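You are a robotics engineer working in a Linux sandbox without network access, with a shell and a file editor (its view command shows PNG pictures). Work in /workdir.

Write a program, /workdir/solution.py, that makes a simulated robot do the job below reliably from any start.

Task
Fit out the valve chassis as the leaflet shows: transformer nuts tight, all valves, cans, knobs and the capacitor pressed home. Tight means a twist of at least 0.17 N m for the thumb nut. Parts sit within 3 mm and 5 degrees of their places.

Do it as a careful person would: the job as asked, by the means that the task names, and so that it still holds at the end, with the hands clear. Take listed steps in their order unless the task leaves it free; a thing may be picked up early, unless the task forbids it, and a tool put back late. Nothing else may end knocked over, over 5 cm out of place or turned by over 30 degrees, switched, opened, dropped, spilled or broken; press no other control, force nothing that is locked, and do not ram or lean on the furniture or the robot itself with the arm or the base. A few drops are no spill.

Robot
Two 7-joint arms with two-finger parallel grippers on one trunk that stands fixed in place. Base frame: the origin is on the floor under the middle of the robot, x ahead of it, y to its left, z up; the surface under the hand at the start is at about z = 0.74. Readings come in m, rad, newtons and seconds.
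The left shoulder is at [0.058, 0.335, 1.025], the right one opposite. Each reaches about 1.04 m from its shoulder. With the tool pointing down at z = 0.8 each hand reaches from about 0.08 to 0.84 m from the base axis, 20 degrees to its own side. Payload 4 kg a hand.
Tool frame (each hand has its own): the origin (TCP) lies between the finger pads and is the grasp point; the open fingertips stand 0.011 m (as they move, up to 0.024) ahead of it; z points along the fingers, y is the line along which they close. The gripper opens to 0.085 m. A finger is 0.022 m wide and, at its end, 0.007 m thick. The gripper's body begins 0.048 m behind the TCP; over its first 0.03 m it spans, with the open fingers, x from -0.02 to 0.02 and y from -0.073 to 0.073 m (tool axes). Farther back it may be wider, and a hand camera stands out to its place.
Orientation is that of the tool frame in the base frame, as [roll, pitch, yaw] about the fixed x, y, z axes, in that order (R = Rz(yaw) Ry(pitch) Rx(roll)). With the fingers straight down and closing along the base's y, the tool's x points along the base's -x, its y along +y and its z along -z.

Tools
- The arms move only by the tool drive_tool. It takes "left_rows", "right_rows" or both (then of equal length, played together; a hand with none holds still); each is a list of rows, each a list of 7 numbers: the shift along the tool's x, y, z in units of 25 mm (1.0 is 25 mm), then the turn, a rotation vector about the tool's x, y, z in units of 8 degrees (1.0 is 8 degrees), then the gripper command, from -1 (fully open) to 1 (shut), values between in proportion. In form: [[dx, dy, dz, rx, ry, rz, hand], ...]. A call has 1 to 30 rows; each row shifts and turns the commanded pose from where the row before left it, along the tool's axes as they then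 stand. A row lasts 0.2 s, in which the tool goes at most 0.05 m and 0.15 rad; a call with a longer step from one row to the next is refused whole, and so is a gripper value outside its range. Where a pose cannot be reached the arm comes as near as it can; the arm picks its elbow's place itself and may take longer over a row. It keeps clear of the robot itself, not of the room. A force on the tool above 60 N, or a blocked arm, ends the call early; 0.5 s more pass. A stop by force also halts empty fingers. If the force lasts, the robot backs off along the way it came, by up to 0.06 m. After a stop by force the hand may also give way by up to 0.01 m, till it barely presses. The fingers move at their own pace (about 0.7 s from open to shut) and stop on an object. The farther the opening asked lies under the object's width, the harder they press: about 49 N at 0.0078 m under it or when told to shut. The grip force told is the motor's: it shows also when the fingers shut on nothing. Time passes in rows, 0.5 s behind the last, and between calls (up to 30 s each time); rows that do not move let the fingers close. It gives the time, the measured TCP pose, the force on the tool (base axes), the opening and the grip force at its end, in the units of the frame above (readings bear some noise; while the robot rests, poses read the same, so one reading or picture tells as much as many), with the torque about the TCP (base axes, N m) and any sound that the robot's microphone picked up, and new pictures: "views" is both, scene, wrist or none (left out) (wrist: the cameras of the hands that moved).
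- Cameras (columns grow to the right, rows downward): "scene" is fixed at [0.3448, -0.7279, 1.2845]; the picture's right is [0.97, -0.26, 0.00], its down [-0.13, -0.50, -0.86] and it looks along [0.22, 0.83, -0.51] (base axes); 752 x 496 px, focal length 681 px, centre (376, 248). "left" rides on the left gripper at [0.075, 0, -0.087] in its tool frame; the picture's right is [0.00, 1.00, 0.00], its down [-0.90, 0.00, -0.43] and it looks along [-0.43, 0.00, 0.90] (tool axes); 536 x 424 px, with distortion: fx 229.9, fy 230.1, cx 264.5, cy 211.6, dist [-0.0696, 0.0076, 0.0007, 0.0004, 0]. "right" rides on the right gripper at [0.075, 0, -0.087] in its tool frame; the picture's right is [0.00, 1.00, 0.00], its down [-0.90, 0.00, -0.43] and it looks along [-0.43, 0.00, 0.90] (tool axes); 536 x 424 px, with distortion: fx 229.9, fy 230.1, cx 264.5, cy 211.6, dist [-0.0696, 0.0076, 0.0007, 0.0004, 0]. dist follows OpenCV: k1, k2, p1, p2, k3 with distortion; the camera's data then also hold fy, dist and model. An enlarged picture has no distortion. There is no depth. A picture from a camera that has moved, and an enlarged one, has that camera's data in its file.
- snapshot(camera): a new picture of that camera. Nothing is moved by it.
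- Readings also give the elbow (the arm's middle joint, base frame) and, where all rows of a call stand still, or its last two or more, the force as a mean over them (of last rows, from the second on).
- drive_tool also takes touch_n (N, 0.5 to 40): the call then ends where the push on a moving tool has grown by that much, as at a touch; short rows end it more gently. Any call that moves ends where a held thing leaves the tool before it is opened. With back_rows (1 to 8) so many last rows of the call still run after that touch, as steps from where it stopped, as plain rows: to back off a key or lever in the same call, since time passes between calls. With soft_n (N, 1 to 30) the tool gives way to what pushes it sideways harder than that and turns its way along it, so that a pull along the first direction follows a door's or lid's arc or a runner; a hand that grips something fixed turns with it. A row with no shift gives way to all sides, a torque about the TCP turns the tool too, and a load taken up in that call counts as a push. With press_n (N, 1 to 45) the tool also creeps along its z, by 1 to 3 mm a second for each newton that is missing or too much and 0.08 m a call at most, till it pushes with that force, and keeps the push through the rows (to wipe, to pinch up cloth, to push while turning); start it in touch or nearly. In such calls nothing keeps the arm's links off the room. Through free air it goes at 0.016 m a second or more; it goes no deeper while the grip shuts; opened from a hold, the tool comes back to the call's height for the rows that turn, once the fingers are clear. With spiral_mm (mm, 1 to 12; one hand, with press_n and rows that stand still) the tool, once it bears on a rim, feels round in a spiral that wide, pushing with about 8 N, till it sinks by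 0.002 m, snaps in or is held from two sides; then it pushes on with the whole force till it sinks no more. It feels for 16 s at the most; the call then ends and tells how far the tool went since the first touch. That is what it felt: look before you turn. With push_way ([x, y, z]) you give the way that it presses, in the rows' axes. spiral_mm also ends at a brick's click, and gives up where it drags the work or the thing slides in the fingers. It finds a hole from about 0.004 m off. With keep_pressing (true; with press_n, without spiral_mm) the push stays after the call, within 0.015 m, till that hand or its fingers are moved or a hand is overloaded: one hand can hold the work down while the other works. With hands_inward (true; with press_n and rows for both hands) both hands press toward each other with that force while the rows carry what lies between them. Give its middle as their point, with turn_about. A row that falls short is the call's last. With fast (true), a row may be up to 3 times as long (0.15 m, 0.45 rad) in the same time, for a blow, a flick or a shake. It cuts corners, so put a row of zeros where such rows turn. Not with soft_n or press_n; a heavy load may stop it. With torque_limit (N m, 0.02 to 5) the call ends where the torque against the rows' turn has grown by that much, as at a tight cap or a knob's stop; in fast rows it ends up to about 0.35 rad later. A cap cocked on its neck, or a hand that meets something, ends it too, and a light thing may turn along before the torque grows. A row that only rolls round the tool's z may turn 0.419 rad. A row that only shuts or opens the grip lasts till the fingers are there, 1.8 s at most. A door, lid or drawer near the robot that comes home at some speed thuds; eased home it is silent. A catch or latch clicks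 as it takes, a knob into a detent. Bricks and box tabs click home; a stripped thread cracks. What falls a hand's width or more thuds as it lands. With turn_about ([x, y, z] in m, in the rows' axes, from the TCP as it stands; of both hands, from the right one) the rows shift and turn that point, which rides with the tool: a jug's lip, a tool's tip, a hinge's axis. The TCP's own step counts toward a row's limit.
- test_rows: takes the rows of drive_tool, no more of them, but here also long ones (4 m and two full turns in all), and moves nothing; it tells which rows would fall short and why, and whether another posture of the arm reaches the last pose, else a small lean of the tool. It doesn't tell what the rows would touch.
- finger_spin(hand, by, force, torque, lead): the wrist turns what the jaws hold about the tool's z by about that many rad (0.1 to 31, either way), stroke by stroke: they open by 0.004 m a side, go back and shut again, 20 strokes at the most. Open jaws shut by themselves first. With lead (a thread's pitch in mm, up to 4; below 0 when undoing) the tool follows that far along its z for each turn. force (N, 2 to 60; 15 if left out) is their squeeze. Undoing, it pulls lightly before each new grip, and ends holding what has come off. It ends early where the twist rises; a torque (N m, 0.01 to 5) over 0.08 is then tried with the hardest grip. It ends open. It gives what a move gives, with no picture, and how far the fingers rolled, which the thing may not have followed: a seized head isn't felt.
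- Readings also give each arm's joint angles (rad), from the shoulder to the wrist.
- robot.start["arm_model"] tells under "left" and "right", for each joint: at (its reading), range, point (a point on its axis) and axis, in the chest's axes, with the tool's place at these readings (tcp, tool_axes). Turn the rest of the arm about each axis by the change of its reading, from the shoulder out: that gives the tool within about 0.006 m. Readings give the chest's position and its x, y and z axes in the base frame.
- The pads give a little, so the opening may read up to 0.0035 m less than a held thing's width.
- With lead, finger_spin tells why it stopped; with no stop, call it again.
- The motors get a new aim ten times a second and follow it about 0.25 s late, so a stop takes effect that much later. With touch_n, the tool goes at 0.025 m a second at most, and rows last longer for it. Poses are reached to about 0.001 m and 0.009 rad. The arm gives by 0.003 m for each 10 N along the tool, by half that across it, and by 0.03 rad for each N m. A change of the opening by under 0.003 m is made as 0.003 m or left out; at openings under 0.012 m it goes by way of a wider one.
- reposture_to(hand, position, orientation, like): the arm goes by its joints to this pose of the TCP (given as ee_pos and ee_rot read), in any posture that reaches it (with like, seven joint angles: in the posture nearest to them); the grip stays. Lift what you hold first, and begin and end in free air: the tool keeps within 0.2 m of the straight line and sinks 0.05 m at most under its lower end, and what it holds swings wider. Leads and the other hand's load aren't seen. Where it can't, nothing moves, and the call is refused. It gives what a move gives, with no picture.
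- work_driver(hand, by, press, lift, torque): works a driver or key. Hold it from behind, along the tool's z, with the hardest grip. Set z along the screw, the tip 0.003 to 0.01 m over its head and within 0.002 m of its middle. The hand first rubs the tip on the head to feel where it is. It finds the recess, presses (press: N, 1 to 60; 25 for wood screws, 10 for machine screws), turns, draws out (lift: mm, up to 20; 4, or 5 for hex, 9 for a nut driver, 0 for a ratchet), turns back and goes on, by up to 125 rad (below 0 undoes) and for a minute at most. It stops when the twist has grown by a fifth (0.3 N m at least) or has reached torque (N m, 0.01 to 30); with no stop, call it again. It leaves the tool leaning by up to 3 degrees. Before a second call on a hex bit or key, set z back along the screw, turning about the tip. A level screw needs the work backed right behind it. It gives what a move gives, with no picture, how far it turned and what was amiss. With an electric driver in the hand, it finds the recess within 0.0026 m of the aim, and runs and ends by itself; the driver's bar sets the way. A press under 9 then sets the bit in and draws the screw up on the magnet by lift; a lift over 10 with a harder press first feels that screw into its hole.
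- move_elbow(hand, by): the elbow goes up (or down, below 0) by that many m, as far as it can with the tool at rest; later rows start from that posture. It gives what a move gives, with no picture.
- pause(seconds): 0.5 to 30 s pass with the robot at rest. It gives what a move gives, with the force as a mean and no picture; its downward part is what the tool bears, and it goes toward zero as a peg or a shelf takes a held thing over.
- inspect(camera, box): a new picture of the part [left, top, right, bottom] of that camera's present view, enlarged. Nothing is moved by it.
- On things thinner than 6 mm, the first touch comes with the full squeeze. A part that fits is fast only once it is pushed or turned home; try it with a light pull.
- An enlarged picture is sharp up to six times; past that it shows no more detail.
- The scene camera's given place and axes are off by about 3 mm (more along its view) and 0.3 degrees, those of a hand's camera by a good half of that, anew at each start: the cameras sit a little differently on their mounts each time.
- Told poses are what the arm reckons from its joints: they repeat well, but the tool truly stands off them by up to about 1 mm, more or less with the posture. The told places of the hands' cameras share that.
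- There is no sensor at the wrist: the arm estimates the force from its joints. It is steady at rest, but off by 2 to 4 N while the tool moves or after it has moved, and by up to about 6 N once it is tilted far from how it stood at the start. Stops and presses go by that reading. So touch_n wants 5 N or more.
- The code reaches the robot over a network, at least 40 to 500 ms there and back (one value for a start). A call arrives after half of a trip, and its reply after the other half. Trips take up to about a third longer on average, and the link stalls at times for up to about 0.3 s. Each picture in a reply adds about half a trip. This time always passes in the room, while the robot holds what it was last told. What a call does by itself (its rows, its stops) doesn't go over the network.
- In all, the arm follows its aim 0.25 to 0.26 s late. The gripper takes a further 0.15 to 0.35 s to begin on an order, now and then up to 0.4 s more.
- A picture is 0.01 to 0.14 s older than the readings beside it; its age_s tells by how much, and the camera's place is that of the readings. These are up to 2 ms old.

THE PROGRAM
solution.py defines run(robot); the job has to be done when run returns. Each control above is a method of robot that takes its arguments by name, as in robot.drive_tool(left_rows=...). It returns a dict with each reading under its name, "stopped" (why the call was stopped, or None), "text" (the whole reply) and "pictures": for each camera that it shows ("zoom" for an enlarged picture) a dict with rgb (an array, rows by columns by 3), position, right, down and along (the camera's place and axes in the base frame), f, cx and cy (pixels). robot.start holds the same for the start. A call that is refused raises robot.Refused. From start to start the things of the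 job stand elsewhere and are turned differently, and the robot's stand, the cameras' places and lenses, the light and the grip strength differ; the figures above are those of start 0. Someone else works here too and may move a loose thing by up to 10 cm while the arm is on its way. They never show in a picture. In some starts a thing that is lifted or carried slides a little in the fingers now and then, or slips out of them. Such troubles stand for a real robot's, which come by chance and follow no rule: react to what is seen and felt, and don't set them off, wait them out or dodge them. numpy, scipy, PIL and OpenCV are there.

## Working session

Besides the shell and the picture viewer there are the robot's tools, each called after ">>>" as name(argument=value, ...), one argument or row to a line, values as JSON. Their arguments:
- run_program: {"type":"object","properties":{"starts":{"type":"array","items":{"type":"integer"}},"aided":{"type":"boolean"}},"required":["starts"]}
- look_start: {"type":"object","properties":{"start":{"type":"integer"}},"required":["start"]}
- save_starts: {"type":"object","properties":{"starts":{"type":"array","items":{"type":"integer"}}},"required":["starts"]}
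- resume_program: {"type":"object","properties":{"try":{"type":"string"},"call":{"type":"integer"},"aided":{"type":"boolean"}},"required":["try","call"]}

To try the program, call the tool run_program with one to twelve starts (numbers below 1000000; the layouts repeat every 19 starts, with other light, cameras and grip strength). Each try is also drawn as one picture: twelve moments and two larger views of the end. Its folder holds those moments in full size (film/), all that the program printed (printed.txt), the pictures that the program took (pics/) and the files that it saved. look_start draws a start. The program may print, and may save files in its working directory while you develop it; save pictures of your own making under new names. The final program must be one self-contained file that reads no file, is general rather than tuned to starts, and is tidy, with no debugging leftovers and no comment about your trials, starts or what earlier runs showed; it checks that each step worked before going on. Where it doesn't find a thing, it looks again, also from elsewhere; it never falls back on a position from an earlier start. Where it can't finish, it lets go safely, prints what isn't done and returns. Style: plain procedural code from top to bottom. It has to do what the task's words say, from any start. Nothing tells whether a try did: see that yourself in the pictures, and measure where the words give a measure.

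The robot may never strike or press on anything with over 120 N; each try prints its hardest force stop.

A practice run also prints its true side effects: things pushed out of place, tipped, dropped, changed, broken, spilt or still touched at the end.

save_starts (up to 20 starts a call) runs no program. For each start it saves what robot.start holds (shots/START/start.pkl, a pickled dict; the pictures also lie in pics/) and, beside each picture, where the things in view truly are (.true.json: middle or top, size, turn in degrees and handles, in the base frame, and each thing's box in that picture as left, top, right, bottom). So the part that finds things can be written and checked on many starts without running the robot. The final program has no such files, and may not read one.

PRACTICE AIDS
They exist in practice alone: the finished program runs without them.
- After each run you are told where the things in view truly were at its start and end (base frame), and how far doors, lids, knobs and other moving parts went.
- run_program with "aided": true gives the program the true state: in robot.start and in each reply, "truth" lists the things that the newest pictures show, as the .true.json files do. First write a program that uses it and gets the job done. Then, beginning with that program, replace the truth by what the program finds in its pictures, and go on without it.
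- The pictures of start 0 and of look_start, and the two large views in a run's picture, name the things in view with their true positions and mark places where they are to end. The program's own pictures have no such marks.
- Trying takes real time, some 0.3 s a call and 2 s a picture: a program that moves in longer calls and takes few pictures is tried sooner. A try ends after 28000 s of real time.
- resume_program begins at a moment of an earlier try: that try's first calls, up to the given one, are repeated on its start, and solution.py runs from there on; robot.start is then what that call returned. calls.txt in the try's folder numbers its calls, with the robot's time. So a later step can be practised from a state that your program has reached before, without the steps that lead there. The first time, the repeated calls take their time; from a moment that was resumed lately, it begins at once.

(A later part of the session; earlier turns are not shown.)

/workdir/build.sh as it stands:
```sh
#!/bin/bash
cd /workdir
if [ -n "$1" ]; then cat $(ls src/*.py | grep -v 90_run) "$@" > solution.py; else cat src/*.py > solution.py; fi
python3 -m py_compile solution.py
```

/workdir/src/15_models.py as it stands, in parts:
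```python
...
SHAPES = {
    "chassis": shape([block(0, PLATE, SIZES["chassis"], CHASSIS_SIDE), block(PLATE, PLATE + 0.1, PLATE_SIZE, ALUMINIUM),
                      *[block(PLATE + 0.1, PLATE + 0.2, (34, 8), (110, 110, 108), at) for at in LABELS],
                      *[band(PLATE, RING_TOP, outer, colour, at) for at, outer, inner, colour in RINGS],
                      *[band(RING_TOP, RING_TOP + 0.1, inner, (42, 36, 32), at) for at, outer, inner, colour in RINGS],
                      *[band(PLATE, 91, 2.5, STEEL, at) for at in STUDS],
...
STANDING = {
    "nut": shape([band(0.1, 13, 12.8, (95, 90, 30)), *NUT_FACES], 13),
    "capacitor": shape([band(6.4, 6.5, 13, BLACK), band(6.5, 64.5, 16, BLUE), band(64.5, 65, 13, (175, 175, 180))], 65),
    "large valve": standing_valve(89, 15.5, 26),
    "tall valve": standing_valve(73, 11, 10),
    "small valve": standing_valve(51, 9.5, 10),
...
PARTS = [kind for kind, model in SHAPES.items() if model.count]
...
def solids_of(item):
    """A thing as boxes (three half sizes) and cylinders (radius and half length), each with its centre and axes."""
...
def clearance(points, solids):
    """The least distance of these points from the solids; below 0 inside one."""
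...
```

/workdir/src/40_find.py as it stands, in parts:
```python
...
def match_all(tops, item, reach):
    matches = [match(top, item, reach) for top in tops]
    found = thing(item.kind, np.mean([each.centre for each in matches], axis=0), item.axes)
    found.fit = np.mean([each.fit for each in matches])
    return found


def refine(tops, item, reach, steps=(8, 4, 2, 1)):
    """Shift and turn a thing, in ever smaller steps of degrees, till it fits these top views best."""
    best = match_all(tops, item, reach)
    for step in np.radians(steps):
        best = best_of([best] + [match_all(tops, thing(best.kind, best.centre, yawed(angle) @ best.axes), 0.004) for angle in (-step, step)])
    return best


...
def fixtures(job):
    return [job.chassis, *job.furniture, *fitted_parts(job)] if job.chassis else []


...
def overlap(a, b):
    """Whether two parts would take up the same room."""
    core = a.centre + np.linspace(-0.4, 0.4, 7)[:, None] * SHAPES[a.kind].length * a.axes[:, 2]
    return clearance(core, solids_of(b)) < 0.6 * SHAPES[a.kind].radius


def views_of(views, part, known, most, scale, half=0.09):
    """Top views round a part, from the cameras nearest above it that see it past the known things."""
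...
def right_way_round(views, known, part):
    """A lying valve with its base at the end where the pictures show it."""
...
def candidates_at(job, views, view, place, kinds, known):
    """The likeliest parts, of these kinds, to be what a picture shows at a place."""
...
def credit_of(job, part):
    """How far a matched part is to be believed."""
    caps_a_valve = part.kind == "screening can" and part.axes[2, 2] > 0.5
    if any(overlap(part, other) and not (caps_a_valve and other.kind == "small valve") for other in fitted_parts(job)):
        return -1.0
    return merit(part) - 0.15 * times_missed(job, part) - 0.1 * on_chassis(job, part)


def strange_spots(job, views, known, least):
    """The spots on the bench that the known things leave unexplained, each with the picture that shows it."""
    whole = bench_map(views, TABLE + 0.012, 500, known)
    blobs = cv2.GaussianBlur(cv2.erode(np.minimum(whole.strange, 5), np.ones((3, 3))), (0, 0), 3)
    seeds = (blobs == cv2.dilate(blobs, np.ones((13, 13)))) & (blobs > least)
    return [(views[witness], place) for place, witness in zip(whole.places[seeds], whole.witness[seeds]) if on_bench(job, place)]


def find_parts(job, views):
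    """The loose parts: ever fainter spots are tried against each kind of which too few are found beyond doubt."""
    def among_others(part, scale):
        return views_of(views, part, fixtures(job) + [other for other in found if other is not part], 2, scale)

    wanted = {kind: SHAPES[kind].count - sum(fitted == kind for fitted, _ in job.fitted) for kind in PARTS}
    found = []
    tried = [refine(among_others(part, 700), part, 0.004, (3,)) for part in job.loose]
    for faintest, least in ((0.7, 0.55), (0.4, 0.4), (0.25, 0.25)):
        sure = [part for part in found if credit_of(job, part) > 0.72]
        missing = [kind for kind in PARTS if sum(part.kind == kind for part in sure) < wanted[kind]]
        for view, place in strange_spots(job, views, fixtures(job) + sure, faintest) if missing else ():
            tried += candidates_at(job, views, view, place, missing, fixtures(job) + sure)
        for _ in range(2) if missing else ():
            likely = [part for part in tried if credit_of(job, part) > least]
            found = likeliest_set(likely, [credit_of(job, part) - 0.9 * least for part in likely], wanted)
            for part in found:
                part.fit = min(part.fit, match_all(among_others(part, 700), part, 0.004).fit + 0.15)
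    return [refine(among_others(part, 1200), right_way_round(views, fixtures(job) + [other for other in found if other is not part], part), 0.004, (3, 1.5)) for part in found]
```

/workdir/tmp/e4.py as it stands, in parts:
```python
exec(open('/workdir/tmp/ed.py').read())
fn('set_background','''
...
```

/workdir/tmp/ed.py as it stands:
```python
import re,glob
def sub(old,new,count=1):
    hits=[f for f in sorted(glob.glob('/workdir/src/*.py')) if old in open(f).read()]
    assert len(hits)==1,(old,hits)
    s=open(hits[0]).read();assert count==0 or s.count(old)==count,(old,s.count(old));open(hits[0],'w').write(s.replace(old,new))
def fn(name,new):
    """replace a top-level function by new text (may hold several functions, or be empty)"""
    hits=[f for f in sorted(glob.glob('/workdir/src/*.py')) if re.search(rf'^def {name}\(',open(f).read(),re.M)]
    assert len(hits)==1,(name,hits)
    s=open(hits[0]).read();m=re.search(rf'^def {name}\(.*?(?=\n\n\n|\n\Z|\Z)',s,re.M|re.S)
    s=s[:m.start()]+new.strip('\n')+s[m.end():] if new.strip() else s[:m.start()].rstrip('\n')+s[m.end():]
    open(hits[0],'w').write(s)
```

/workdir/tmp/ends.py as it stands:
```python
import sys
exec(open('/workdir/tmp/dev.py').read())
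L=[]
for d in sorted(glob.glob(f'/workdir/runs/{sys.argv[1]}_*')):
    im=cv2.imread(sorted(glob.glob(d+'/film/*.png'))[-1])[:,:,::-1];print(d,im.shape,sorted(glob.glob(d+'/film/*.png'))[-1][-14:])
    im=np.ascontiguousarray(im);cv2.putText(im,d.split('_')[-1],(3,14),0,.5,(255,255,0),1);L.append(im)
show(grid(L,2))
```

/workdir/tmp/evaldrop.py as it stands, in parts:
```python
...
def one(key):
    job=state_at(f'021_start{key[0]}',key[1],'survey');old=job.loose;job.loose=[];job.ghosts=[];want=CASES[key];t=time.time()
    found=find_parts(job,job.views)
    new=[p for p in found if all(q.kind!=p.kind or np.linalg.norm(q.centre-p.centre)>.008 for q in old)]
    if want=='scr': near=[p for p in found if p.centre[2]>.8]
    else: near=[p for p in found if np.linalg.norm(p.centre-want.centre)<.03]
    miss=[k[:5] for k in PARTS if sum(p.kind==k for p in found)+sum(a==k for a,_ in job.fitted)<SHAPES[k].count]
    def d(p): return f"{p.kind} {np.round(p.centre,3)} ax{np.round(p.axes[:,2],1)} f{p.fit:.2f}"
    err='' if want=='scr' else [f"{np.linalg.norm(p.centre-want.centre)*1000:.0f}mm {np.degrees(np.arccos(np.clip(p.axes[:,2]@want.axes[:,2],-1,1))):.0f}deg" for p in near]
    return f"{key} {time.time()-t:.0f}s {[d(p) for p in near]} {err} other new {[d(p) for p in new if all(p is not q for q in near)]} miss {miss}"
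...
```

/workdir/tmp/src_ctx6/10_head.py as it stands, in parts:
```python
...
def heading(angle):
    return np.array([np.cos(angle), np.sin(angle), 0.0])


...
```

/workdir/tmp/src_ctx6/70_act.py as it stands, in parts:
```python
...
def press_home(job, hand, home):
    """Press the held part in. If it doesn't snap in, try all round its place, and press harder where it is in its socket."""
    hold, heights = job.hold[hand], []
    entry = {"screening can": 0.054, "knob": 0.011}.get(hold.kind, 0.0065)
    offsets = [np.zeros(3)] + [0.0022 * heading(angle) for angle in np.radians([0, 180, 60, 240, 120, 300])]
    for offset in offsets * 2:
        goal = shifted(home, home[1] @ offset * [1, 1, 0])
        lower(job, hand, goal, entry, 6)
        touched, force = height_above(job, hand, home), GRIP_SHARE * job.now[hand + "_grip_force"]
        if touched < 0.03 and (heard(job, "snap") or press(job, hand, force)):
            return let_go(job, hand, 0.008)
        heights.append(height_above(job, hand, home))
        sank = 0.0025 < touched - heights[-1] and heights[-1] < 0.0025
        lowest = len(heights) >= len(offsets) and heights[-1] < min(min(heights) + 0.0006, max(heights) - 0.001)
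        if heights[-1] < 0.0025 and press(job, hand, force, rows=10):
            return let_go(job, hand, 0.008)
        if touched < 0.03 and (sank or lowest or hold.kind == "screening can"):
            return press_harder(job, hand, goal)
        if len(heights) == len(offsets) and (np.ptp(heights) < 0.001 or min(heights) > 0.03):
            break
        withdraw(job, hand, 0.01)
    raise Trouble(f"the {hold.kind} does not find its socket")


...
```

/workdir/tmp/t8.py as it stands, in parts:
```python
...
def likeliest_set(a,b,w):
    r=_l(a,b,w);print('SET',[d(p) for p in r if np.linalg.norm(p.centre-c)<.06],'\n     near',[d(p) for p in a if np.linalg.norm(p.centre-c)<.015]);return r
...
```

View /workdir/tmp/m.png

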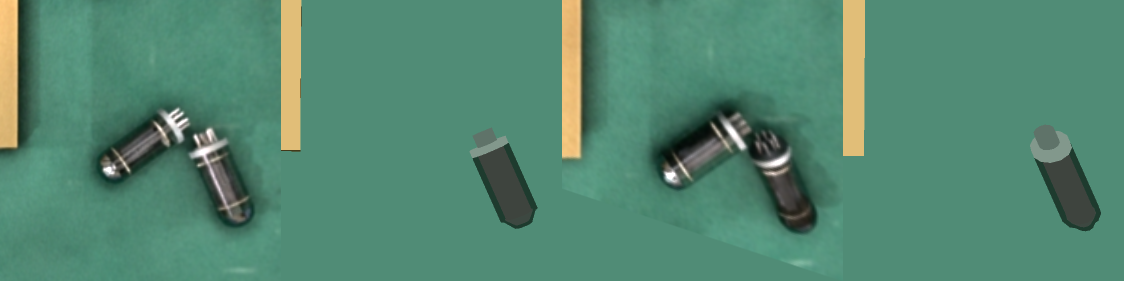

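```bash
cd /workdir; cat > tmp/e5.py <<'E'
exec(open('/workdir/tmp/ed.py').read())
sub('''    core = a.centre + np.linspace(-0.4, 0.4, 7)[:, None] * SHAPES[a.kind].length * a.axes[:, 2]
    return clearance(core, solids_of(b)) < 0.6 * SHAPES[a.kind].radius''','''    core = a.centre + np.linspace(-0.33, 0.33, 7)[:, None] * SHAPES[a.kind].length * a.axes[:, 2]
    return clearance(core, solids_of(b)) < 0.5 * SHAPES[a.kind].radius''')
E
python3 tmp/e5.py; python3 tmp/evalnew.py 16 8 | cut -c1-200;  grep -n "press_home\|TROUBLE" runs/021_start64/log.txt | sed -n '1,200p' | awk '/TROUBLE/ || /press_home>lower/ && /touch_n/ || /press_home>press/' | cut -c1-190 | sed -n '3,34p'
```

```text
16 t26 N18  r0.4 r1.1 rev  
8 t29 N18  r0.4 r0.8 rev  
140:91 207.2 press_home>press>push drive 5 {'press_n': 33.528} L [0.5345 0.2411 0.8466] F[2.5, 0.5, 31.9] w0.0213 g50.7  {'heard': 'snap'}
160:!!! TROUBLE the tall valve slipped out of the fingers
210:!!! TROUBLE the tall valve is no longer where it was
260:!!! TROUBLE the tall valve is no longer where it was
344:219 470.8 press_home>lower drive 7 {'touch_n': 6} L [0.5864 0.2384 0.8563] F[-1.7, 1.3, 2.4] w0.0207 g50.7 STOP ommanded pose now lies on the row's line, as far along as the tool got {'s
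345:220 472.5 press_home>press>push drive 5 {'press_n': 33.462} L [0.5852 0.2387 0.85  ] F[3.4, 1.8, 30.9] w0.0207 g50.5  {'heard': 'snap'}
368:!!! TROUBLE the large valve slipped out of the fingers
428:275 583.9 press_home>lower drive 7 {'touch_n': 6} L [0.4776 0.2435 0.8661] F[0.6, 2.0, 0.6] w0.03 g51.2 STOP ommanded pose now lies on the row's line, as far along as the tool got {'stop
429:276 585.7 press_home>press>push drive 5 {'press_n': 33.792} L [0.4778 0.2432 0.8661] F[0.1, 2.1, 37.5] w0.03 g51.2  
432:279 589.6 press_home>lower drive 7 {'touch_n': 6} L [0.4799 0.2431 0.8657] F[-0.3, 0.5, -0.1] w0.03 g50.2 STOP ommanded pose now lies on the row's line, as far along as the tool got {'st
433:280 591.4 press_home>press>push drive 5 {'press_n': 33.132000000000005} L [0.4801 0.2427 0.8656] F[1.6, 0.4, 34.3] w0.03 g51.2  
436:283 595.4 press_home>lower drive 7 {'touch_n': 6} L [0.4758 0.2441 0.8659] F[-1.5, 0.6, 0.6] w0.03 g51.3 STOP ommanded pose now lies on the row's line, as far along as the tool got {'sto
437:284 597.1 press_home>press>push drive 5 {'press_n': 33.858} L [0.4747 0.2445 0.866 ] F[-2.7, -0.2, 36.5] w0.03 g50.4  
440:287 601.0 press_home>lower drive 7 {'touch_n': 6} L [0.4789 0.2416 0.8659] F[-1.6, 0.2, 0.9] w0.0296 g50.2 STOP ommanded pose now lies on the row's line, as far along as the tool got {'s
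441:288 602.8 press_home>press>push drive 5 {'press_n': 33.132000000000005} L [0.4776 0.242  0.8658] F[-1.7, 1.9, 34.9] w0.0296 g50.8  
444:291 606.9 press_home>lower drive 7 {'touch_n': 6} L [0.4779 0.2454 0.8659] F[-1.1, 1.0, 2.0] w0.0296 g50.4 STOP ommanded pose now lies on the row's line, as far along as the tool got {'s
445:292 608.7 press_home>press>push drive 5 {'press_n': 33.264} L [0.4769 0.2445 0.8658] F[-2.2, -0.1, 36.0] w0.0296 g50.7  
448:295 612.5 press_home>lower drive 7 {'touch_n': 6} L [0.4769 0.2414 0.8658] F[0.3, 0.1, 0.6] w0.0296 g50.7 STOP ommanded pose now lies on the row's line, as far along as the tool got {'st
449:296 614.3 press_home>press>push drive 5 {'press_n': 33.462} L [0.476  0.242  0.8657] F[0.2, 0.4, 35.4] w0.0296 g51.3  
452:299 618.3 press_home>lower drive 7 {'touch_n': 6} L [0.4797 0.2448 0.8656] F[-0.9, -0.3, -0.5] w0.0296 g51.0 STOP ommanded pose now lies on the row's line, as far along as the tool got {
453:300 620.1 press_home>press>push drive 5 {'press_n': 33.660000000000004} L [0.479  0.2441 0.8657] F[-1.8, -0.2, 36.1] w0.0296 g50.2  
454:!!! TROUBLE the large valve does not find its socket
519:343 697.3 press_home>lower drive 7 {'touch_n': 6} L [0.477  0.2433 0.8663] F[-1.2, 2.2, 1.7] w0.0296 g50.3 STOP ommanded pose now lies on the row's line, as far along as the tool got {'s
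520:344 699.1 press_home>press>push drive 5 {'press_n': 33.198} L [0.4773 0.2437 0.8662] F[-1.5, 2.7, 36.3] w0.0296 g50.9  
523:347 703.1 press_home>lower drive 7 {'touch_n': 6} L [0.4808 0.2426 0.8658] F[-2.3, 0.1, 2.0] w0.0296 g50.8 STOP ommanded pose now lies on the row's line, as far along as the tool got {'s
524:348 704.9 press_home>press>push drive 5 {'press_n': 33.528} L [0.4812 0.2427 0.8656] F[0.5, -0.3, 34.4] w0.0296 g50.9  
527:351 708.8 press_home>lower drive 7 {'touch_n': 6} L [0.4758 0.2434 0.8662] F[-1.7, -1.3, 1.1] w0.0296 g51.0 STOP ommanded pose now lies on the row's line, as far along as the tool got {'
528:352 710.6 press_home>press>push drive 5 {'press_n': 33.660000000000004} L [0.4751 0.2442 0.8659] F[-2.8, -0.6, 36.4] w0.0296 g50.6  
531:355 714.5 press_home>lower drive 7 {'touch_n': 6} L [0.4782 0.2416 0.866 ] F[-0.5, 0.1, 1.6] w0.0296 g50.8 STOP ommanded pose now lies on the row's line, as far along as the tool got {'s
532:356 716.3 press_home>press>push drive 5 {'press_n': 33.528} L [0.4777 0.242  0.866 ] F[-2.4, 1.1, 34.5] w0.0296 g50.4  
535:359 720.3 press_home>lower drive 7 {'touch_n': 6} L [0.4769 0.2451 0.8659] F[-1.7, 1.3, 2.4] w0.0296 g50.5 STOP ommanded pose now lies on the row's line, as far along as the tool got {'s
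536:360 722.1 press_home>press>push drive 5 {'press_n': 33.33} L [0.4765 0.245  0.8659] F[-2.5, 1.5, 34.1] w0.0296 g51.1  
```

```bash
cd /workdir; cat > tmp/e6.py <<'E'
exec(open('/workdir/tmp/ed.py').read())
fn('find_parts','''
def find_parts(job, views):
    """The loose parts: ever fainter spots are tried against each kind of which too few are found beyond doubt."""
    def others(part):
        return fixtures(job) + [other for other in found if other is not part]

    wanted = {kind: SHAPES[kind].count - sum(fitted == kind for fitted, _ in job.fitted) for kind in PARTS}
    found, tried = [], [refine(views_of(views, part, fixtures(job), 2, 700), part, 0.004, (3,)) for part in job.loose]
    for faintest, least in ((0.7, 0.55), (0.4, 0.4), (0.25, 0.25)):
        sure = [part for part in found if credit_of(job, part) > 0.72]
        missing = [kind for kind in PARTS if sum(part.kind == kind for part in sure) < wanted[kind]]
        if not missing:
            break
        for view, place in strange_spots(job, views, fixtures(job) + sure, faintest):
            tried += candidates_at(job, views, view, place, missing, fixtures(job) + sure)
        for _ in range(2):
            likely = [part for part in tried if credit_of(job, part) > least]
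            found = likeliest_set(likely, [credit_of(job, part) - 0.9 * least for part in likely], wanted)
            for part in found:
                part.fit = min(part.fit, match_all(views_of(views, part, others(part), 2, 700), part, 0.004).fit + 0.15)
    for i, part in enumerate(found):
        found[i] = refine(views_of(views, part, others(part), 2, 1200), right_way_round(views, others(part), part), 0.004, (3, 1.5))
    return found
''')
sub('''    offsets = [np.zeros(3)] + [0.0022 * heading(angle) for angle in np.radians([0, 180, 60, 240, 120, 300])]
''','''    offsets = [np.zeros(3)] + [0.0022 * heading(angle) for angle in np.radians([0, 180, 60, 240, 120, 300])]
    offsets += [far * offset for far in (2, 3) for offset in offsets[1:3]]
''')
E
python3 tmp/e6.py
./build.sh src/90_run.py exp/dev.py; (bash tmp/mockrun.sh 95 | tail -n 3 | cut -c1-200) & python3 tmp/mock.py -p 14 | tail -n 5 | cut -c1-200; wait
```

```text
Setback: the capacitor does not find its socket.
Setback: the coil can does not find its socket.
14 done 18 t 1188 cpu 101 calls 601 traL2 nutL1 nutL1 capLh1 capRh3 larRA14 larRh2 talRh1 talRh3 talRA13 talRh1 smaRh2 smaRh2 smaRA18 smaRh3 scrR0 scrLh1 scrRh4 coiLh4 coiLh6 coiRh3 knoL0 knoL0
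    [15] install>withdraw: {'right hand': 0.0, 'right load': -0.0099}
!!! TROUBLE the coil can does not find its socket
!!! TROUBLE the coil can does not find its socket
END real 130
```

>>> run_program(
  starts=[109,110,112,103],
)

```text
start 109: the program ran to its end; ended at 1159 s after 411 calls; force stops 0; side effects: none; picture: runs/022_start109/film.png
truly, at the start (base frame, m): valve chassis middle [0.498, 0.107, 0.785], turned -6.0 degrees; mains transformer middle [0.477, 0.299, 0.758], turned -29.0 degrees; small valve middle [0.489, -0.059, 0.749], turned 159.0 degrees; small valve middle [0.607, -0.333, 0.749], turned 100.0 degrees; small valve middle [0.585, -0.022, 0.749], turned 64.0 degrees; tall valve middle [0.804, -0.168, 0.751], turned 87.0 degrees; tall valve middle [0.694, -0.323, 0.751], turned -87.0 degrees; tall valve middle [0.755, -0.209, 0.751], turned 13.0 degrees; large valve middle [0.798, -0.078, 0.755], turned 98.0 degrees; copper coil can middle [0.48, 0.533, 0.753], turned -143.0 degrees; copper coil can middle [0.743, 0.118, 0.753], turned 145.0 degrees; smoothing capacitor middle [0.473, 0.631, 0.755], turned 36.0 degrees; screening can middle [0.404, -0.071, 0.753], turned 169.0 degrees; screening can middle [0.699, -0.123, 0.769], turned -98.0 degrees; screening can middle [0.747, -0.004, 0.753], turned -48.0 degrees; control knob middle [0.691, 0.565, 0.749], turned 99.0 degrees
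truly, at the end (base frame, m): valve chassis middle [0.498, 0.107, 0.785], turned -6.0 degrees; mains transformer middle [0.394, 0.144, 0.804], turned 174.0 degrees; small valve middle [0.538, 0.101, 0.813], turned -104.0 degrees; small valve middle [0.458, 0.109, 0.813], turned -134.0 degrees; small valve middle [0.617, 0.093, 0.813], turned -118.0 degrees; tall valve middle [0.623, 0.146, 0.824], turned -88.0 degrees; tall valve middle [0.523, 0.157, 0.824], turned -89.0 degrees; tall valve middle [0.572, 0.152, 0.824], turned -76.0 degrees; large valve middle [0.465, 0.163, 0.832], turned -89.0 degrees; copper coil can middle [0.498, 0.105, 0.816], turned 116.0 degrees; copper coil can middle [0.578, 0.097, 0.816], turned 58.0 degrees; smoothing capacitor middle [0.385, 0.064, 0.82], turned 142.0 degrees; screening can middle [0.538, 0.101, 0.816], turned 144.0 degrees; screening can middle [0.458, 0.109, 0.816], turned -35.0 degrees; screening can middle [0.617, 0.093, 0.816], turned -126.0 degrees; control knob middle [0.592, 0.04, 0.799], turned 104.0 degrees

start 110: the program ran to its end; ended at 1323 s after 420 calls; force stops 0; side effects: none; picture: runs/022_start110/film.png
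truly, at the start (base frame, m): valve chassis middle [0.593, 0.096, 0.785], turned -90.0 degrees; mains transformer middle [0.719, 0.457, 0.758], turned -85.0 degrees; small valve middle [0.497, -0.141, 0.749], turned 179.0 degrees; small valve middle [0.638, -0.397, 0.749], turned -157.0 degrees; small valve middle [0.675, -0.144, 0.749], turned 168.0 degrees; tall valve middle [0.513, -0.261, 0.751], turned 175.0 degrees; tall valve middle [0.733, -0.103, 0.751], turned -63.0 degrees; tall valve middle [0.705, -0.372, 0.751], turned -47.0 degrees; large valve middle [0.342, -0.091, 0.755], turned -170.0 degrees; copper coil can middle [0.464, 0.505, 0.753], turned 133.0 degrees; copper coil can middle [0.485, 0.3, 0.753], turned -4.0 degrees; smoothing capacitor middle [0.655, 0.328, 0.755], turned 117.0 degrees; screening can middle [0.914, -0.147, 0.753], turned 131.0 degrees; screening can middle [0.812, -0.152, 0.769], turned -114.0 degrees; screening can middle [0.778, -0.225, 0.753], turned 87.0 degrees; control knob middle [0.74, 0.229, 0.749], turned 18.0 degrees
truly, at the end (base frame, m): valve chassis middle [0.593, 0.096, 0.785], turned -90.0 degrees; mains transformer middle [0.619, 0.204, 0.804], turned -90.0 degrees; small valve middle [0.59, 0.056, 0.813], turned -98.0 degrees; small valve middle [0.591, 0.136, 0.813], turned -83.0 degrees; small valve middle [0.59, -0.024, 0.813], turned -98.0 degrees; tall valve middle [0.644, -0.024, 0.824], turned 144.0 degrees; tall valve middle [0.645, 0.026, 0.824], turned -114.0 degrees; tall valve middle [0.645, 0.076, 0.824], turned -114.0 degrees; large valve middle [0.644, 0.134, 0.832], turned -83.0 degrees; copper coil can middle [0.591, 0.016, 0.816], turned 148.0 degrees; copper coil can middle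 [0.591, 0.096, 0.816], turned 150.0 degrees; smoothing capacitor middle [0.539, 0.204, 0.82], turned 134.0 degrees; screening can middle [0.591, -0.024, 0.816], turned -147.0 degrees; screening can middle [0.591, 0.136, 0.816], turned -78.0 degrees; screening can middle [0.591, 0.056, 0.816], turned -134.0 degrees; control knob middle [0.536, -0.004, 0.799], turned -22.0 degrees

start 112: the program ran to its end; ended at 1277 s after 410 calls; force stops 0; side effects: none; picture: runs/022_start112/film.png
truly, at the start (base frame, m): valve chassis middle [0.533, 0.15, 0.785], turned 179.0 degrees; mains transformer middle [0.856, 0.422, 0.758], turned -12.0 degrees; small valve middle [0.541, -0.247, 0.749], turned -14.0 degrees; small valve middle [0.749, -0.049, 0.749], turned 168.0 degrees; small valve middle [0.73, 0.023, 0.749], turned -48.0 degrees; tall valve middle [0.641, -0.023, 0.751], turned -22.0 degrees; tall valve middle [0.682, 0.041, 0.751], turned 124.0 degrees; tall valve middle [0.746, -0.159, 0.751], turned -88.0 degrees; large valve middle [0.477, -0.381, 0.755], turned -76.0 degrees; copper coil can middle [0.638, 0.296, 0.753], turned 44.0 degrees; copper coil can middle [0.732, 0.3, 0.753], turned 131.0 degrees; smoothing capacitor middle [0.614, 0.566, 0.755], turned 4.0 degrees; screening can middle [0.513, -0.008, 0.753], turned -26.0 degrees; screening can middle [0.419, -0.054, 0.753], turned 43.0 degrees; screening can middle [0.894, -0.235, 0.753], turned 158.0 degrees; control knob middle [0.427, 0.364, 0.749], turned 162.0 degrees
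truly, at the end (base frame, m): valve chassis middle [0.533, 0.15, 0.785], turned 179.0 degrees; mains transformer middle [0.641, 0.121, 0.804], turned -1.0 degrees; small valve middle [0.413, 0.155, 0.813], turned -114.0 degrees; small valve middle [0.493, 0.153, 0.813], turned -111.0 degrees; tall valve middle [0.512, 0.099, 0.824], turned -99.0 degrees; tall valve middle [0.412, 0.101, 0.824], turned 155.0 degrees; tall valve middle [0.462, 0.1, 0.824], turned -98.0 degrees; large valve middle [0.569, 0.097, 0.832], turned -99.0 degrees; copper coil can middle [0.453, 0.154, 0.816], turned 58.0 degrees; copper coil can middle [0.533, 0.152, 0.816], turned 119.0 degrees; smoothing capacitor middle [0.642, 0.201, 0.82], turned 134.0 degrees; screening can middle [0.573, 0.151, 0.816], turned -152.0 degrees; screening can middle [0.493, 0.153, 0.816], turned 148.0 degrees; screening can middle [0.413, 0.155, 0.816], turned -135.0 degrees; control knob middle [0.515, 0.208, 0.799], turned -153.0 degrees; control knob middle [0.435, 0.21, 0.799], turned 53.0 degrees

start 103: the program ran to its end; ended at 1194 s after 413 calls; force stops 0; side effects: none; picture: runs/022_start103/film.png
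truly, at the start (base frame, m): valve chassis middle [0.59, 0.0, 0.785], turned -90.0 degrees; mains transformer middle [0.708, 0.21, 0.758], turned -154.0 degrees; small valve middle [0.725, -0.153, 0.749], turned -34.0 degrees; small valve middle [0.751, -0.298, 0.749], turned -12.0 degrees; small valve middle [0.711, -0.328, 0.749], turned -38.0 degrees; tall valve middle [0.747, -0.429, 0.751], turned 155.0 degrees; tall valve middle [0.762, -0.04, 0.751], turned 8.0 degrees; tall valve middle [0.8, -0.269, 0.751], turned 161.0 degrees; large valve middle [0.373, -0.309, 0.755], turned -26.0 degrees; copper coil can middle [0.521, 0.204, 0.753], turned -29.0 degrees; copper coil can middle [0.517, 0.45, 0.753], turned 175.0 degrees; smoothing capacitor middle [0.716, 0.32, 0.755], turned -10.0 degrees; screening can middle [0.737, 0.051, 0.753], turned 93.0 degrees; screening can middle [0.747, -0.1, 0.753], turned -77.0 degrees; screening can middle [0.751, -0.353, 0.753], turned 10.0 degrees; control knob middle [0.752, 0.381, 0.749], turned -47.0 degrees
truly, at the end (base frame, m): valve chassis middle [0.59, 0.0, 0.785], turned -90.0 degrees; mains transformer middle [0.617, 0.108, 0.804], turned -90.0 degrees; small valve middle [0.588, 0.04, 0.813], turned -98.0 degrees; small valve middle [0.588, -0.04, 0.813], turned -97.0 degrees; small valve middle [0.588, -0.12, 0.813], turned 127.0 degrees; tall valve middle [0.642, -0.02, 0.824], turned -112.0 degrees; tall valve middle [0.642, -0.07, 0.824], turned 112.0 degrees; tall valve middle [0.641, -0.119, 0.824], turned -139.0 degrees; large valve middle [0.641, 0.038, 0.832], turned -108.0 degrees; copper coil can middle [0.588, -0.08, 0.816], turned 163.0 degrees; copper coil can middle [0.588, 0.0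, 0.816], turned 30.0 degrees; smoothing capacitor middle [0.536, 0.108, 0.82], turned 135.0 degrees; screening can middle [0.588, -0.12, 0.816], turned 105.0 degrees; screening can middle [0.588, -0.04, 0.816], turned -103.0 degrees; screening can middle [0.588, 0.04, 0.816], turned -120.0 degrees; control knob middle [0.533, -0.1, 0.799], turned -32.0 degrees
```

```bash
cd /workdir; cat tmp/sum.sh; bash tmp/sum.sh 022 | cut -c1-220; cat runs/022*/printed.txt; python3 tmp/ends.py 022
```

```text
# sum.sh RUNPREFIX: compact summary of harness logs
for d in /workdir/runs/$1_*; do echo "== $(basename $d)"; awk '/^=== STEP/{step=$3; if(n>1||hard)printf "[%s presses %d%s] ",last,n,hard?" HARD":""; n=0;hard=0;last=$3" "$4} /press>push/{n++} /press_harder/{hard=1} /^[0-9]+ [0-9]/{c=$1;t=$2} /TROUBLE/{printf "\n  step %s call %s t %s: %s\n",last,c,t,$0} /^END/{print "\n  "$0" sim "t} /Traceback|Error/{print}' $d/log.txt | grep -v '^$'; done
== 022_start103
  END real 3591 sim 1193.9
== 022_start109
  END real 3480 sim 1159.2
== 022_start110
[13 screening presses 2] 
  END real 3956 sim 1322.5
== 022_start112
  END real 3815 sim 1276.7
/workdir/runs/022_start103 (400, 640, 3) m/11_1194s.png
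/workdir/runs/022_start109 (400, 640, 3) m/11_1159s.png
/workdir/runs/022_start110 (400, 640, 3) m/11_1323s.png
/workdir/runs/022_start112 (400, 640, 3) m/11_1277s.png
```

View /workdir/tmp/m.png

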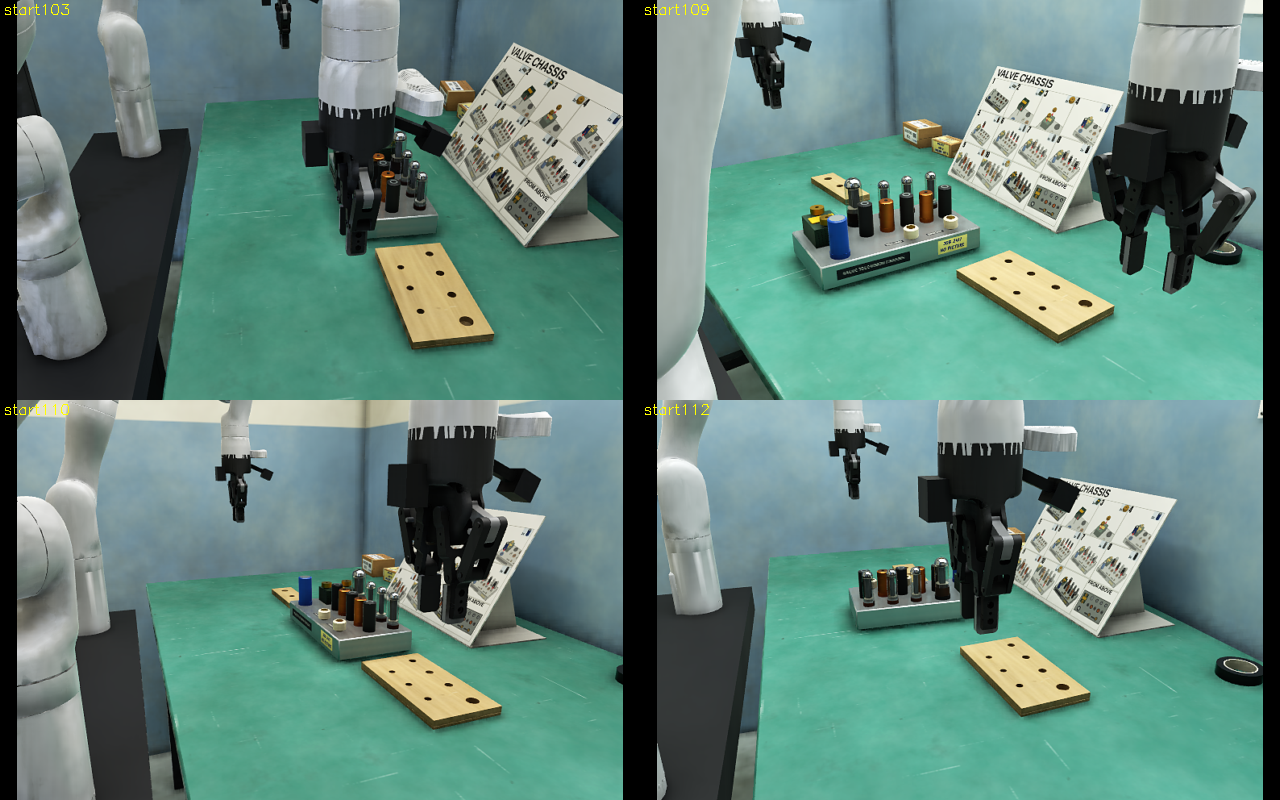

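```bash
cd /workdir
cp -r src tmp/src_run022; ./build.sh; wc solution.py; for w in 120 130 140 150; do echo $w $(awk -v w=$w 'length>w' solution.py | wc -l); done; python3 -m pyflakes solution.py 2>&1 | head; python3 -m black --version 2>&1 | head -1; python3 - <<'E'
import ast,re,collections
s=open('/workdir/solution.py').read();t=ast.parse(s)
names=[n.name for n in t.body if isinstance(n,(ast.FunctionDef,ast.ClassDef))]+[x.id for n in t.body if isinstance(n,ast.Assign) for tt in n.targets for x in ast.walk(tt) if isinstance(x,ast.Name)]
print([n for n in names if len(re.findall(r'\b'+n+r'\b',s))<2])
print([a for a,c in collections.Counter(re.findall(r'job\.(\w+)',s)).items() if c<3])
print([n.name for n in t.body if isinstance(n,ast.FunctionDef) and not ast.get_docstring(n) and n.end_lineno-n.lineno>4])
E
awk 'length>130{print FILENAME":"FNR": "$0}' src/*.py | cut -c5-
```

```text
 1590 10973 84625 solution.py
120 97
130 48
140 20
150 5
python3.13: No module named pyflakes
python3.13: No module named black
[]
['wall', 'outline', 'sweeps', 'calibrated', 'views']
['valve', 'standing_valve', 'rows_along', 'install', 'run']
15_models.py:14:     """A round piece of a shape, from `low` to `high` along its axis. Glass takes on the hue of what is under it, and so much of its light."""
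15_models.py:72:               "large rack": [(-55, 30, 5.5), (0, 30, 5.5), (55, 30, 5.5), (-85, -30, 10), (-25, -30, 6.8), (30, -30, 6.8), (85, -30, 6.8)]}
15_models.py:79: NUT_FACES = [band(-0.1, 0, 2.8, (40, 35, 15)), band(0, 0.1, 12.8, BRASS), band(13, 13.1, 12.8, BRASS), band(13.1, 13.2, 2.8, (40, 35, 15))]
15_models.py:80: KNOB_FACES = [band(0, 0.1, 7.5, (45, 58, 18)), band(0.1, 0.2, 12, (190, 185, 145)), band(16, 16.9, 12, CREAM), band(16.9, 17, 8, YELLOW)]
15_models.py:88:     "leaflet": shape([(np.array([[x, y, z] for x, z in [(0, 0), (150, 260), (200, 0)] * 4 for y in (-205, 205)]), [*features((175, 172, 165)).tolist(), 1.0], 0.0)], 0),
15_models.py:102:     "coil can": shape([band(0, 6.5, 6, (65, 105, 85)), band(6.5, 54.5, 13, (105, 66, 23)), band(54.5, 56, 3, BLACK)], 56, 13, 2, 7),
15_models.py:138:         posts = [(at, outer, RING_TOP) for at, outer, *_ in RINGS] + [(at, 2.5, 91) for at in STUDS] + [(at, 3, 60.5) for at in SHAFTS]
15_models.py:143:         return [(item.centre + axes @ [0.15, 0, LEAFLET_SLANT / 2], axes, np.array([0.3, LEAFLET_WIDTH + 0.01, LEAFLET_SLANT]) / 2)]
20_arm.py:34:     return max(max(0.0, (stretch - 0.68) / (MAX_STRETCH - 0.68), (0.34 - stretch) / 0.06, (bend - 1.7) / 0.25, (0.7 - bend) / 0.35,
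20_arm.py:35:                    (abs(roll) - 2.4) / 0.45, (0.38 - tilt) / 0.2) for stretch, bend, roll, tilt in (posture(hand, pose) for pose in poses))
20_arm.py:56:                                                for low, high in np.reshape(box[:6], (3, 2))]), -1).reshape(-1, 3) for box in boxes])
20_arm.py:124:             lifts = [np.array([-back * (pose[0][0] > 0.6), aside * SIDE[hand], max(height - pose[0][2], 0)]) for pose in (start, goal)]
20_arm.py:194:         job.now = job.robot.reposture_to(hand=hand, position=job.now[hand + "_ee_pos"], orientation=job.now[hand + "_ee_rot"], like=USUAL_JOINTS)
30_camera.py:34:         light = (cv2.GaussianBlur(sample * weight, (0, 0), blur) + 0.02 * usual) / (cv2.GaussianBlur(weight, (0, 0), blur)[..., None] + 0.02)
30_camera.py:101:     mat, wood, *others = [np.abs(known - colour).sum(-1) < 0.01 for colour in features([MAT, WOOD, ALUMINIUM, RACK_SIDE, CHASSIS_SIDE])]
30_camera.py:140:     scores = cv2.matchTemplate(top.stack[window], picture, cv2.TM_CCORR) - cv2.matchTemplate(top.litter[window], margin, cv2.TM_CCORR)
40_find.py:17:     whole = SimpleNamespace(position=middle + 100 * UP, axes=tops[0].axes, focal=100 * scale, centre=np.array([columns // 2, rows // 2]))
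40_find.py:42:         best = best_of([best] + [match_all(tops, thing(best.kind, best.centre, yawed(angle) @ best.axes), 0.004) for angle in (-step, step)])
40_find.py:50:     rough = sorted((match(whole, thing(kind, centre, yawed(angle)), 0.8) for angle in np.radians(np.arange(0, 360, 7.2))), key=lambda item: item.fit)
40_find.py:62:     paper = whole.seen & (np.hypot(red - 1.7, blue - 0.3) < 0.6) & (brightness > -0.15) & (whole.strange > 1.5) & (whole.places[..., 0] > 0.7)
40_find.py:63:     paper = cv2.morphologyEx(cv2.morphologyEx(paper.astype(np.uint8), cv2.MORPH_OPEN, np.ones((9, 2))), cv2.MORPH_CLOSE, np.ones((5, 5)))
40_find.py:68:         together = (np.abs(depth - depth[:, None]) < 0.004) & (np.abs(along - along[:, None] - LEAFLET_WIDTH / 2) < LEAFLET_WIDTH / 2 + 0.002)
40_find.py:94:         if top.seen[max(v - half + 2, 0):v + half - 1, max(u - half + 2, 0):u + half - 1].all() and margin_in(top, point) > half + span + 1:
40_find.py:95:             scores = cv2.matchTemplate(image[window], expected[v - half:v + half + 1, u - half:u + half + 1], cv2.TM_CCOEFF_NORMED)
40_find.py:115:         found = [back_project(remount(view, job.mount[view.hand]), pixels, TABLE + marks[:, 2:] / 1000) for view, marks, pixels in seen]
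40_find.py:146:     under = [item for item in fixtures(job) if item.kind in SIZES and (np.abs((point - item.centre) @ item.axes)[:2] * 2000 < SIZES[item.kind]).all()]
40_find.py:168:         ways = [(np.eye(3), model.length / 2)] + [(turn([np.pi, 0, 0]), model.length / 2)] * ("valve" not in kind and kind != "nut")
40_find.py:169:         ways += [(yawed(angle) @ turn([0, np.pi / 2, 0]), model.radius) for angle in np.radians(np.arange(0, 360 if "valve" in kind else 180, 18))]
40_find.py:172:         if abs(floor_at(job, back_project(view, project(view, place), TABLE + floor + 0.012)) - TABLE - floor) < 0.001 or not floor:
40_find.py:187:     solids = [solid for item in known if item.kind in PARTS and np.linalg.norm(item.centre - part.centre) < 0.12 for solid in solids_of(item)]
40_find.py:190:     clear = [view for view in near if clearance(part.centre + np.linspace(0.02, 0.1, 9)[:, None] * unit(view.position - part.centre), solids) > 0]
40_find.py:204:         return brightness_at(view, base + across[16:-16] + np.linspace(-0.005, 0.005, 7)[:, None, None] * UP).mean() < (-0.4 if can.kind == "knob" else -1.55)
40_find.py:212:     arc = model.radius * np.column_stack([np.cos(angles), np.sin(angles)]) @ tool_axes(view.position - valve.centre, valve.axes[:, 2]).T[:2]
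40_find.py:223:     return max((match(top, way, 0.008) for way in (part, flipped(part))), key=lambda way: way.fit + 0.3 * wafer_brightness(view, way))
40_find.py:243:         matches = sorted((match(top, pose, SHAPES[kind].length / 3 + 0.01) for pose in resting_poses(job, kind, view, place)), key=merit, reverse=True)
40_find.py:245:             rough += islice((part for part in matches if is_lying(part) == lying and part.fit > 0.1 and rests_soundly(job, part)), 1)
40_find.py:302:         found[i] = refine(views_of(views, part, others(part), 2, 1200), right_way_round(views, others(part), part), 0.004, (3, 1.5))
50_look.py:31:             spots = {"left": np.array([x, min(y + offset[1], 0.55), TABLE]) + offset * [1, 0, 0], "right": np.array([x, y - 0.6, TABLE]) + offset}
50_look.py:61:             job.furniture.append(refine(views_of(views, rack_found, fixtures(job), 3, 900, 0.14), rack_found, 0.006, (1, 0.5, 0.25)))
60_plan.py:11:     return thing(part.kind, (part.centre - position) @ axes * [1, 0, 1], turn(swing(across, np.round(across[1]) * np.array([0, 1, 0]))) @ own)
60_plan.py:28:         return [(2.0 * i, part.centre, sign * part.axes[:, i], SIZES["transformer"][i] / 1000) for i in (0, 1) for sign in (1, -1)]
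60_plan.py:34:     places = {0.0: near_base, 0.7: near_base + 0.007, 1.0: max(near_base - 0.012, 0.009), 1.2: model.length / 2, 1.5: model.length - model.dome - 0.008}
60_plan.py:35:     lines = [(cost, part.centre + (place - model.length / 2) * axis, sign * across, 2 * model.radius) for cost, place in places.items() for sign in (1, -1)]
60_plan.py:150:                 best = SimpleNamespace(cost=cost, part=part, hand=hand, way=way, hover=hover, hold=hold, receiving=receiving, aside=further > DETOUR)
60_plan.py:177:     axes = tool_axes(np.cross([1.0, 0, 0], [0, SIDE[taker] * np.cos(rise), np.sin(rise)]), [0, SIDE[taker] * np.cos(rise), np.sin(rise)])
60_plan.py:182:         taking = max((carrying(receiving, centre, axes @ yawed(angle)) for angle in (np.pi / 2, -np.pi / 2)), key=lambda pose: pose[1][0, 0])
60_plan.py:216:         hold = thing(kind, UP * (0.0255 - SHAPES[kind].length / 2), turn([0, np.pi, 0]) @ yawed(np.pi / 2 * (kind == "transformer")))
70_act.py:34:     if glide(job, hand, within_reach(hand, shifted(start, 0.025 * UP), part.kind), touch_n=20 if part.kind == "transformer" else 9):
```

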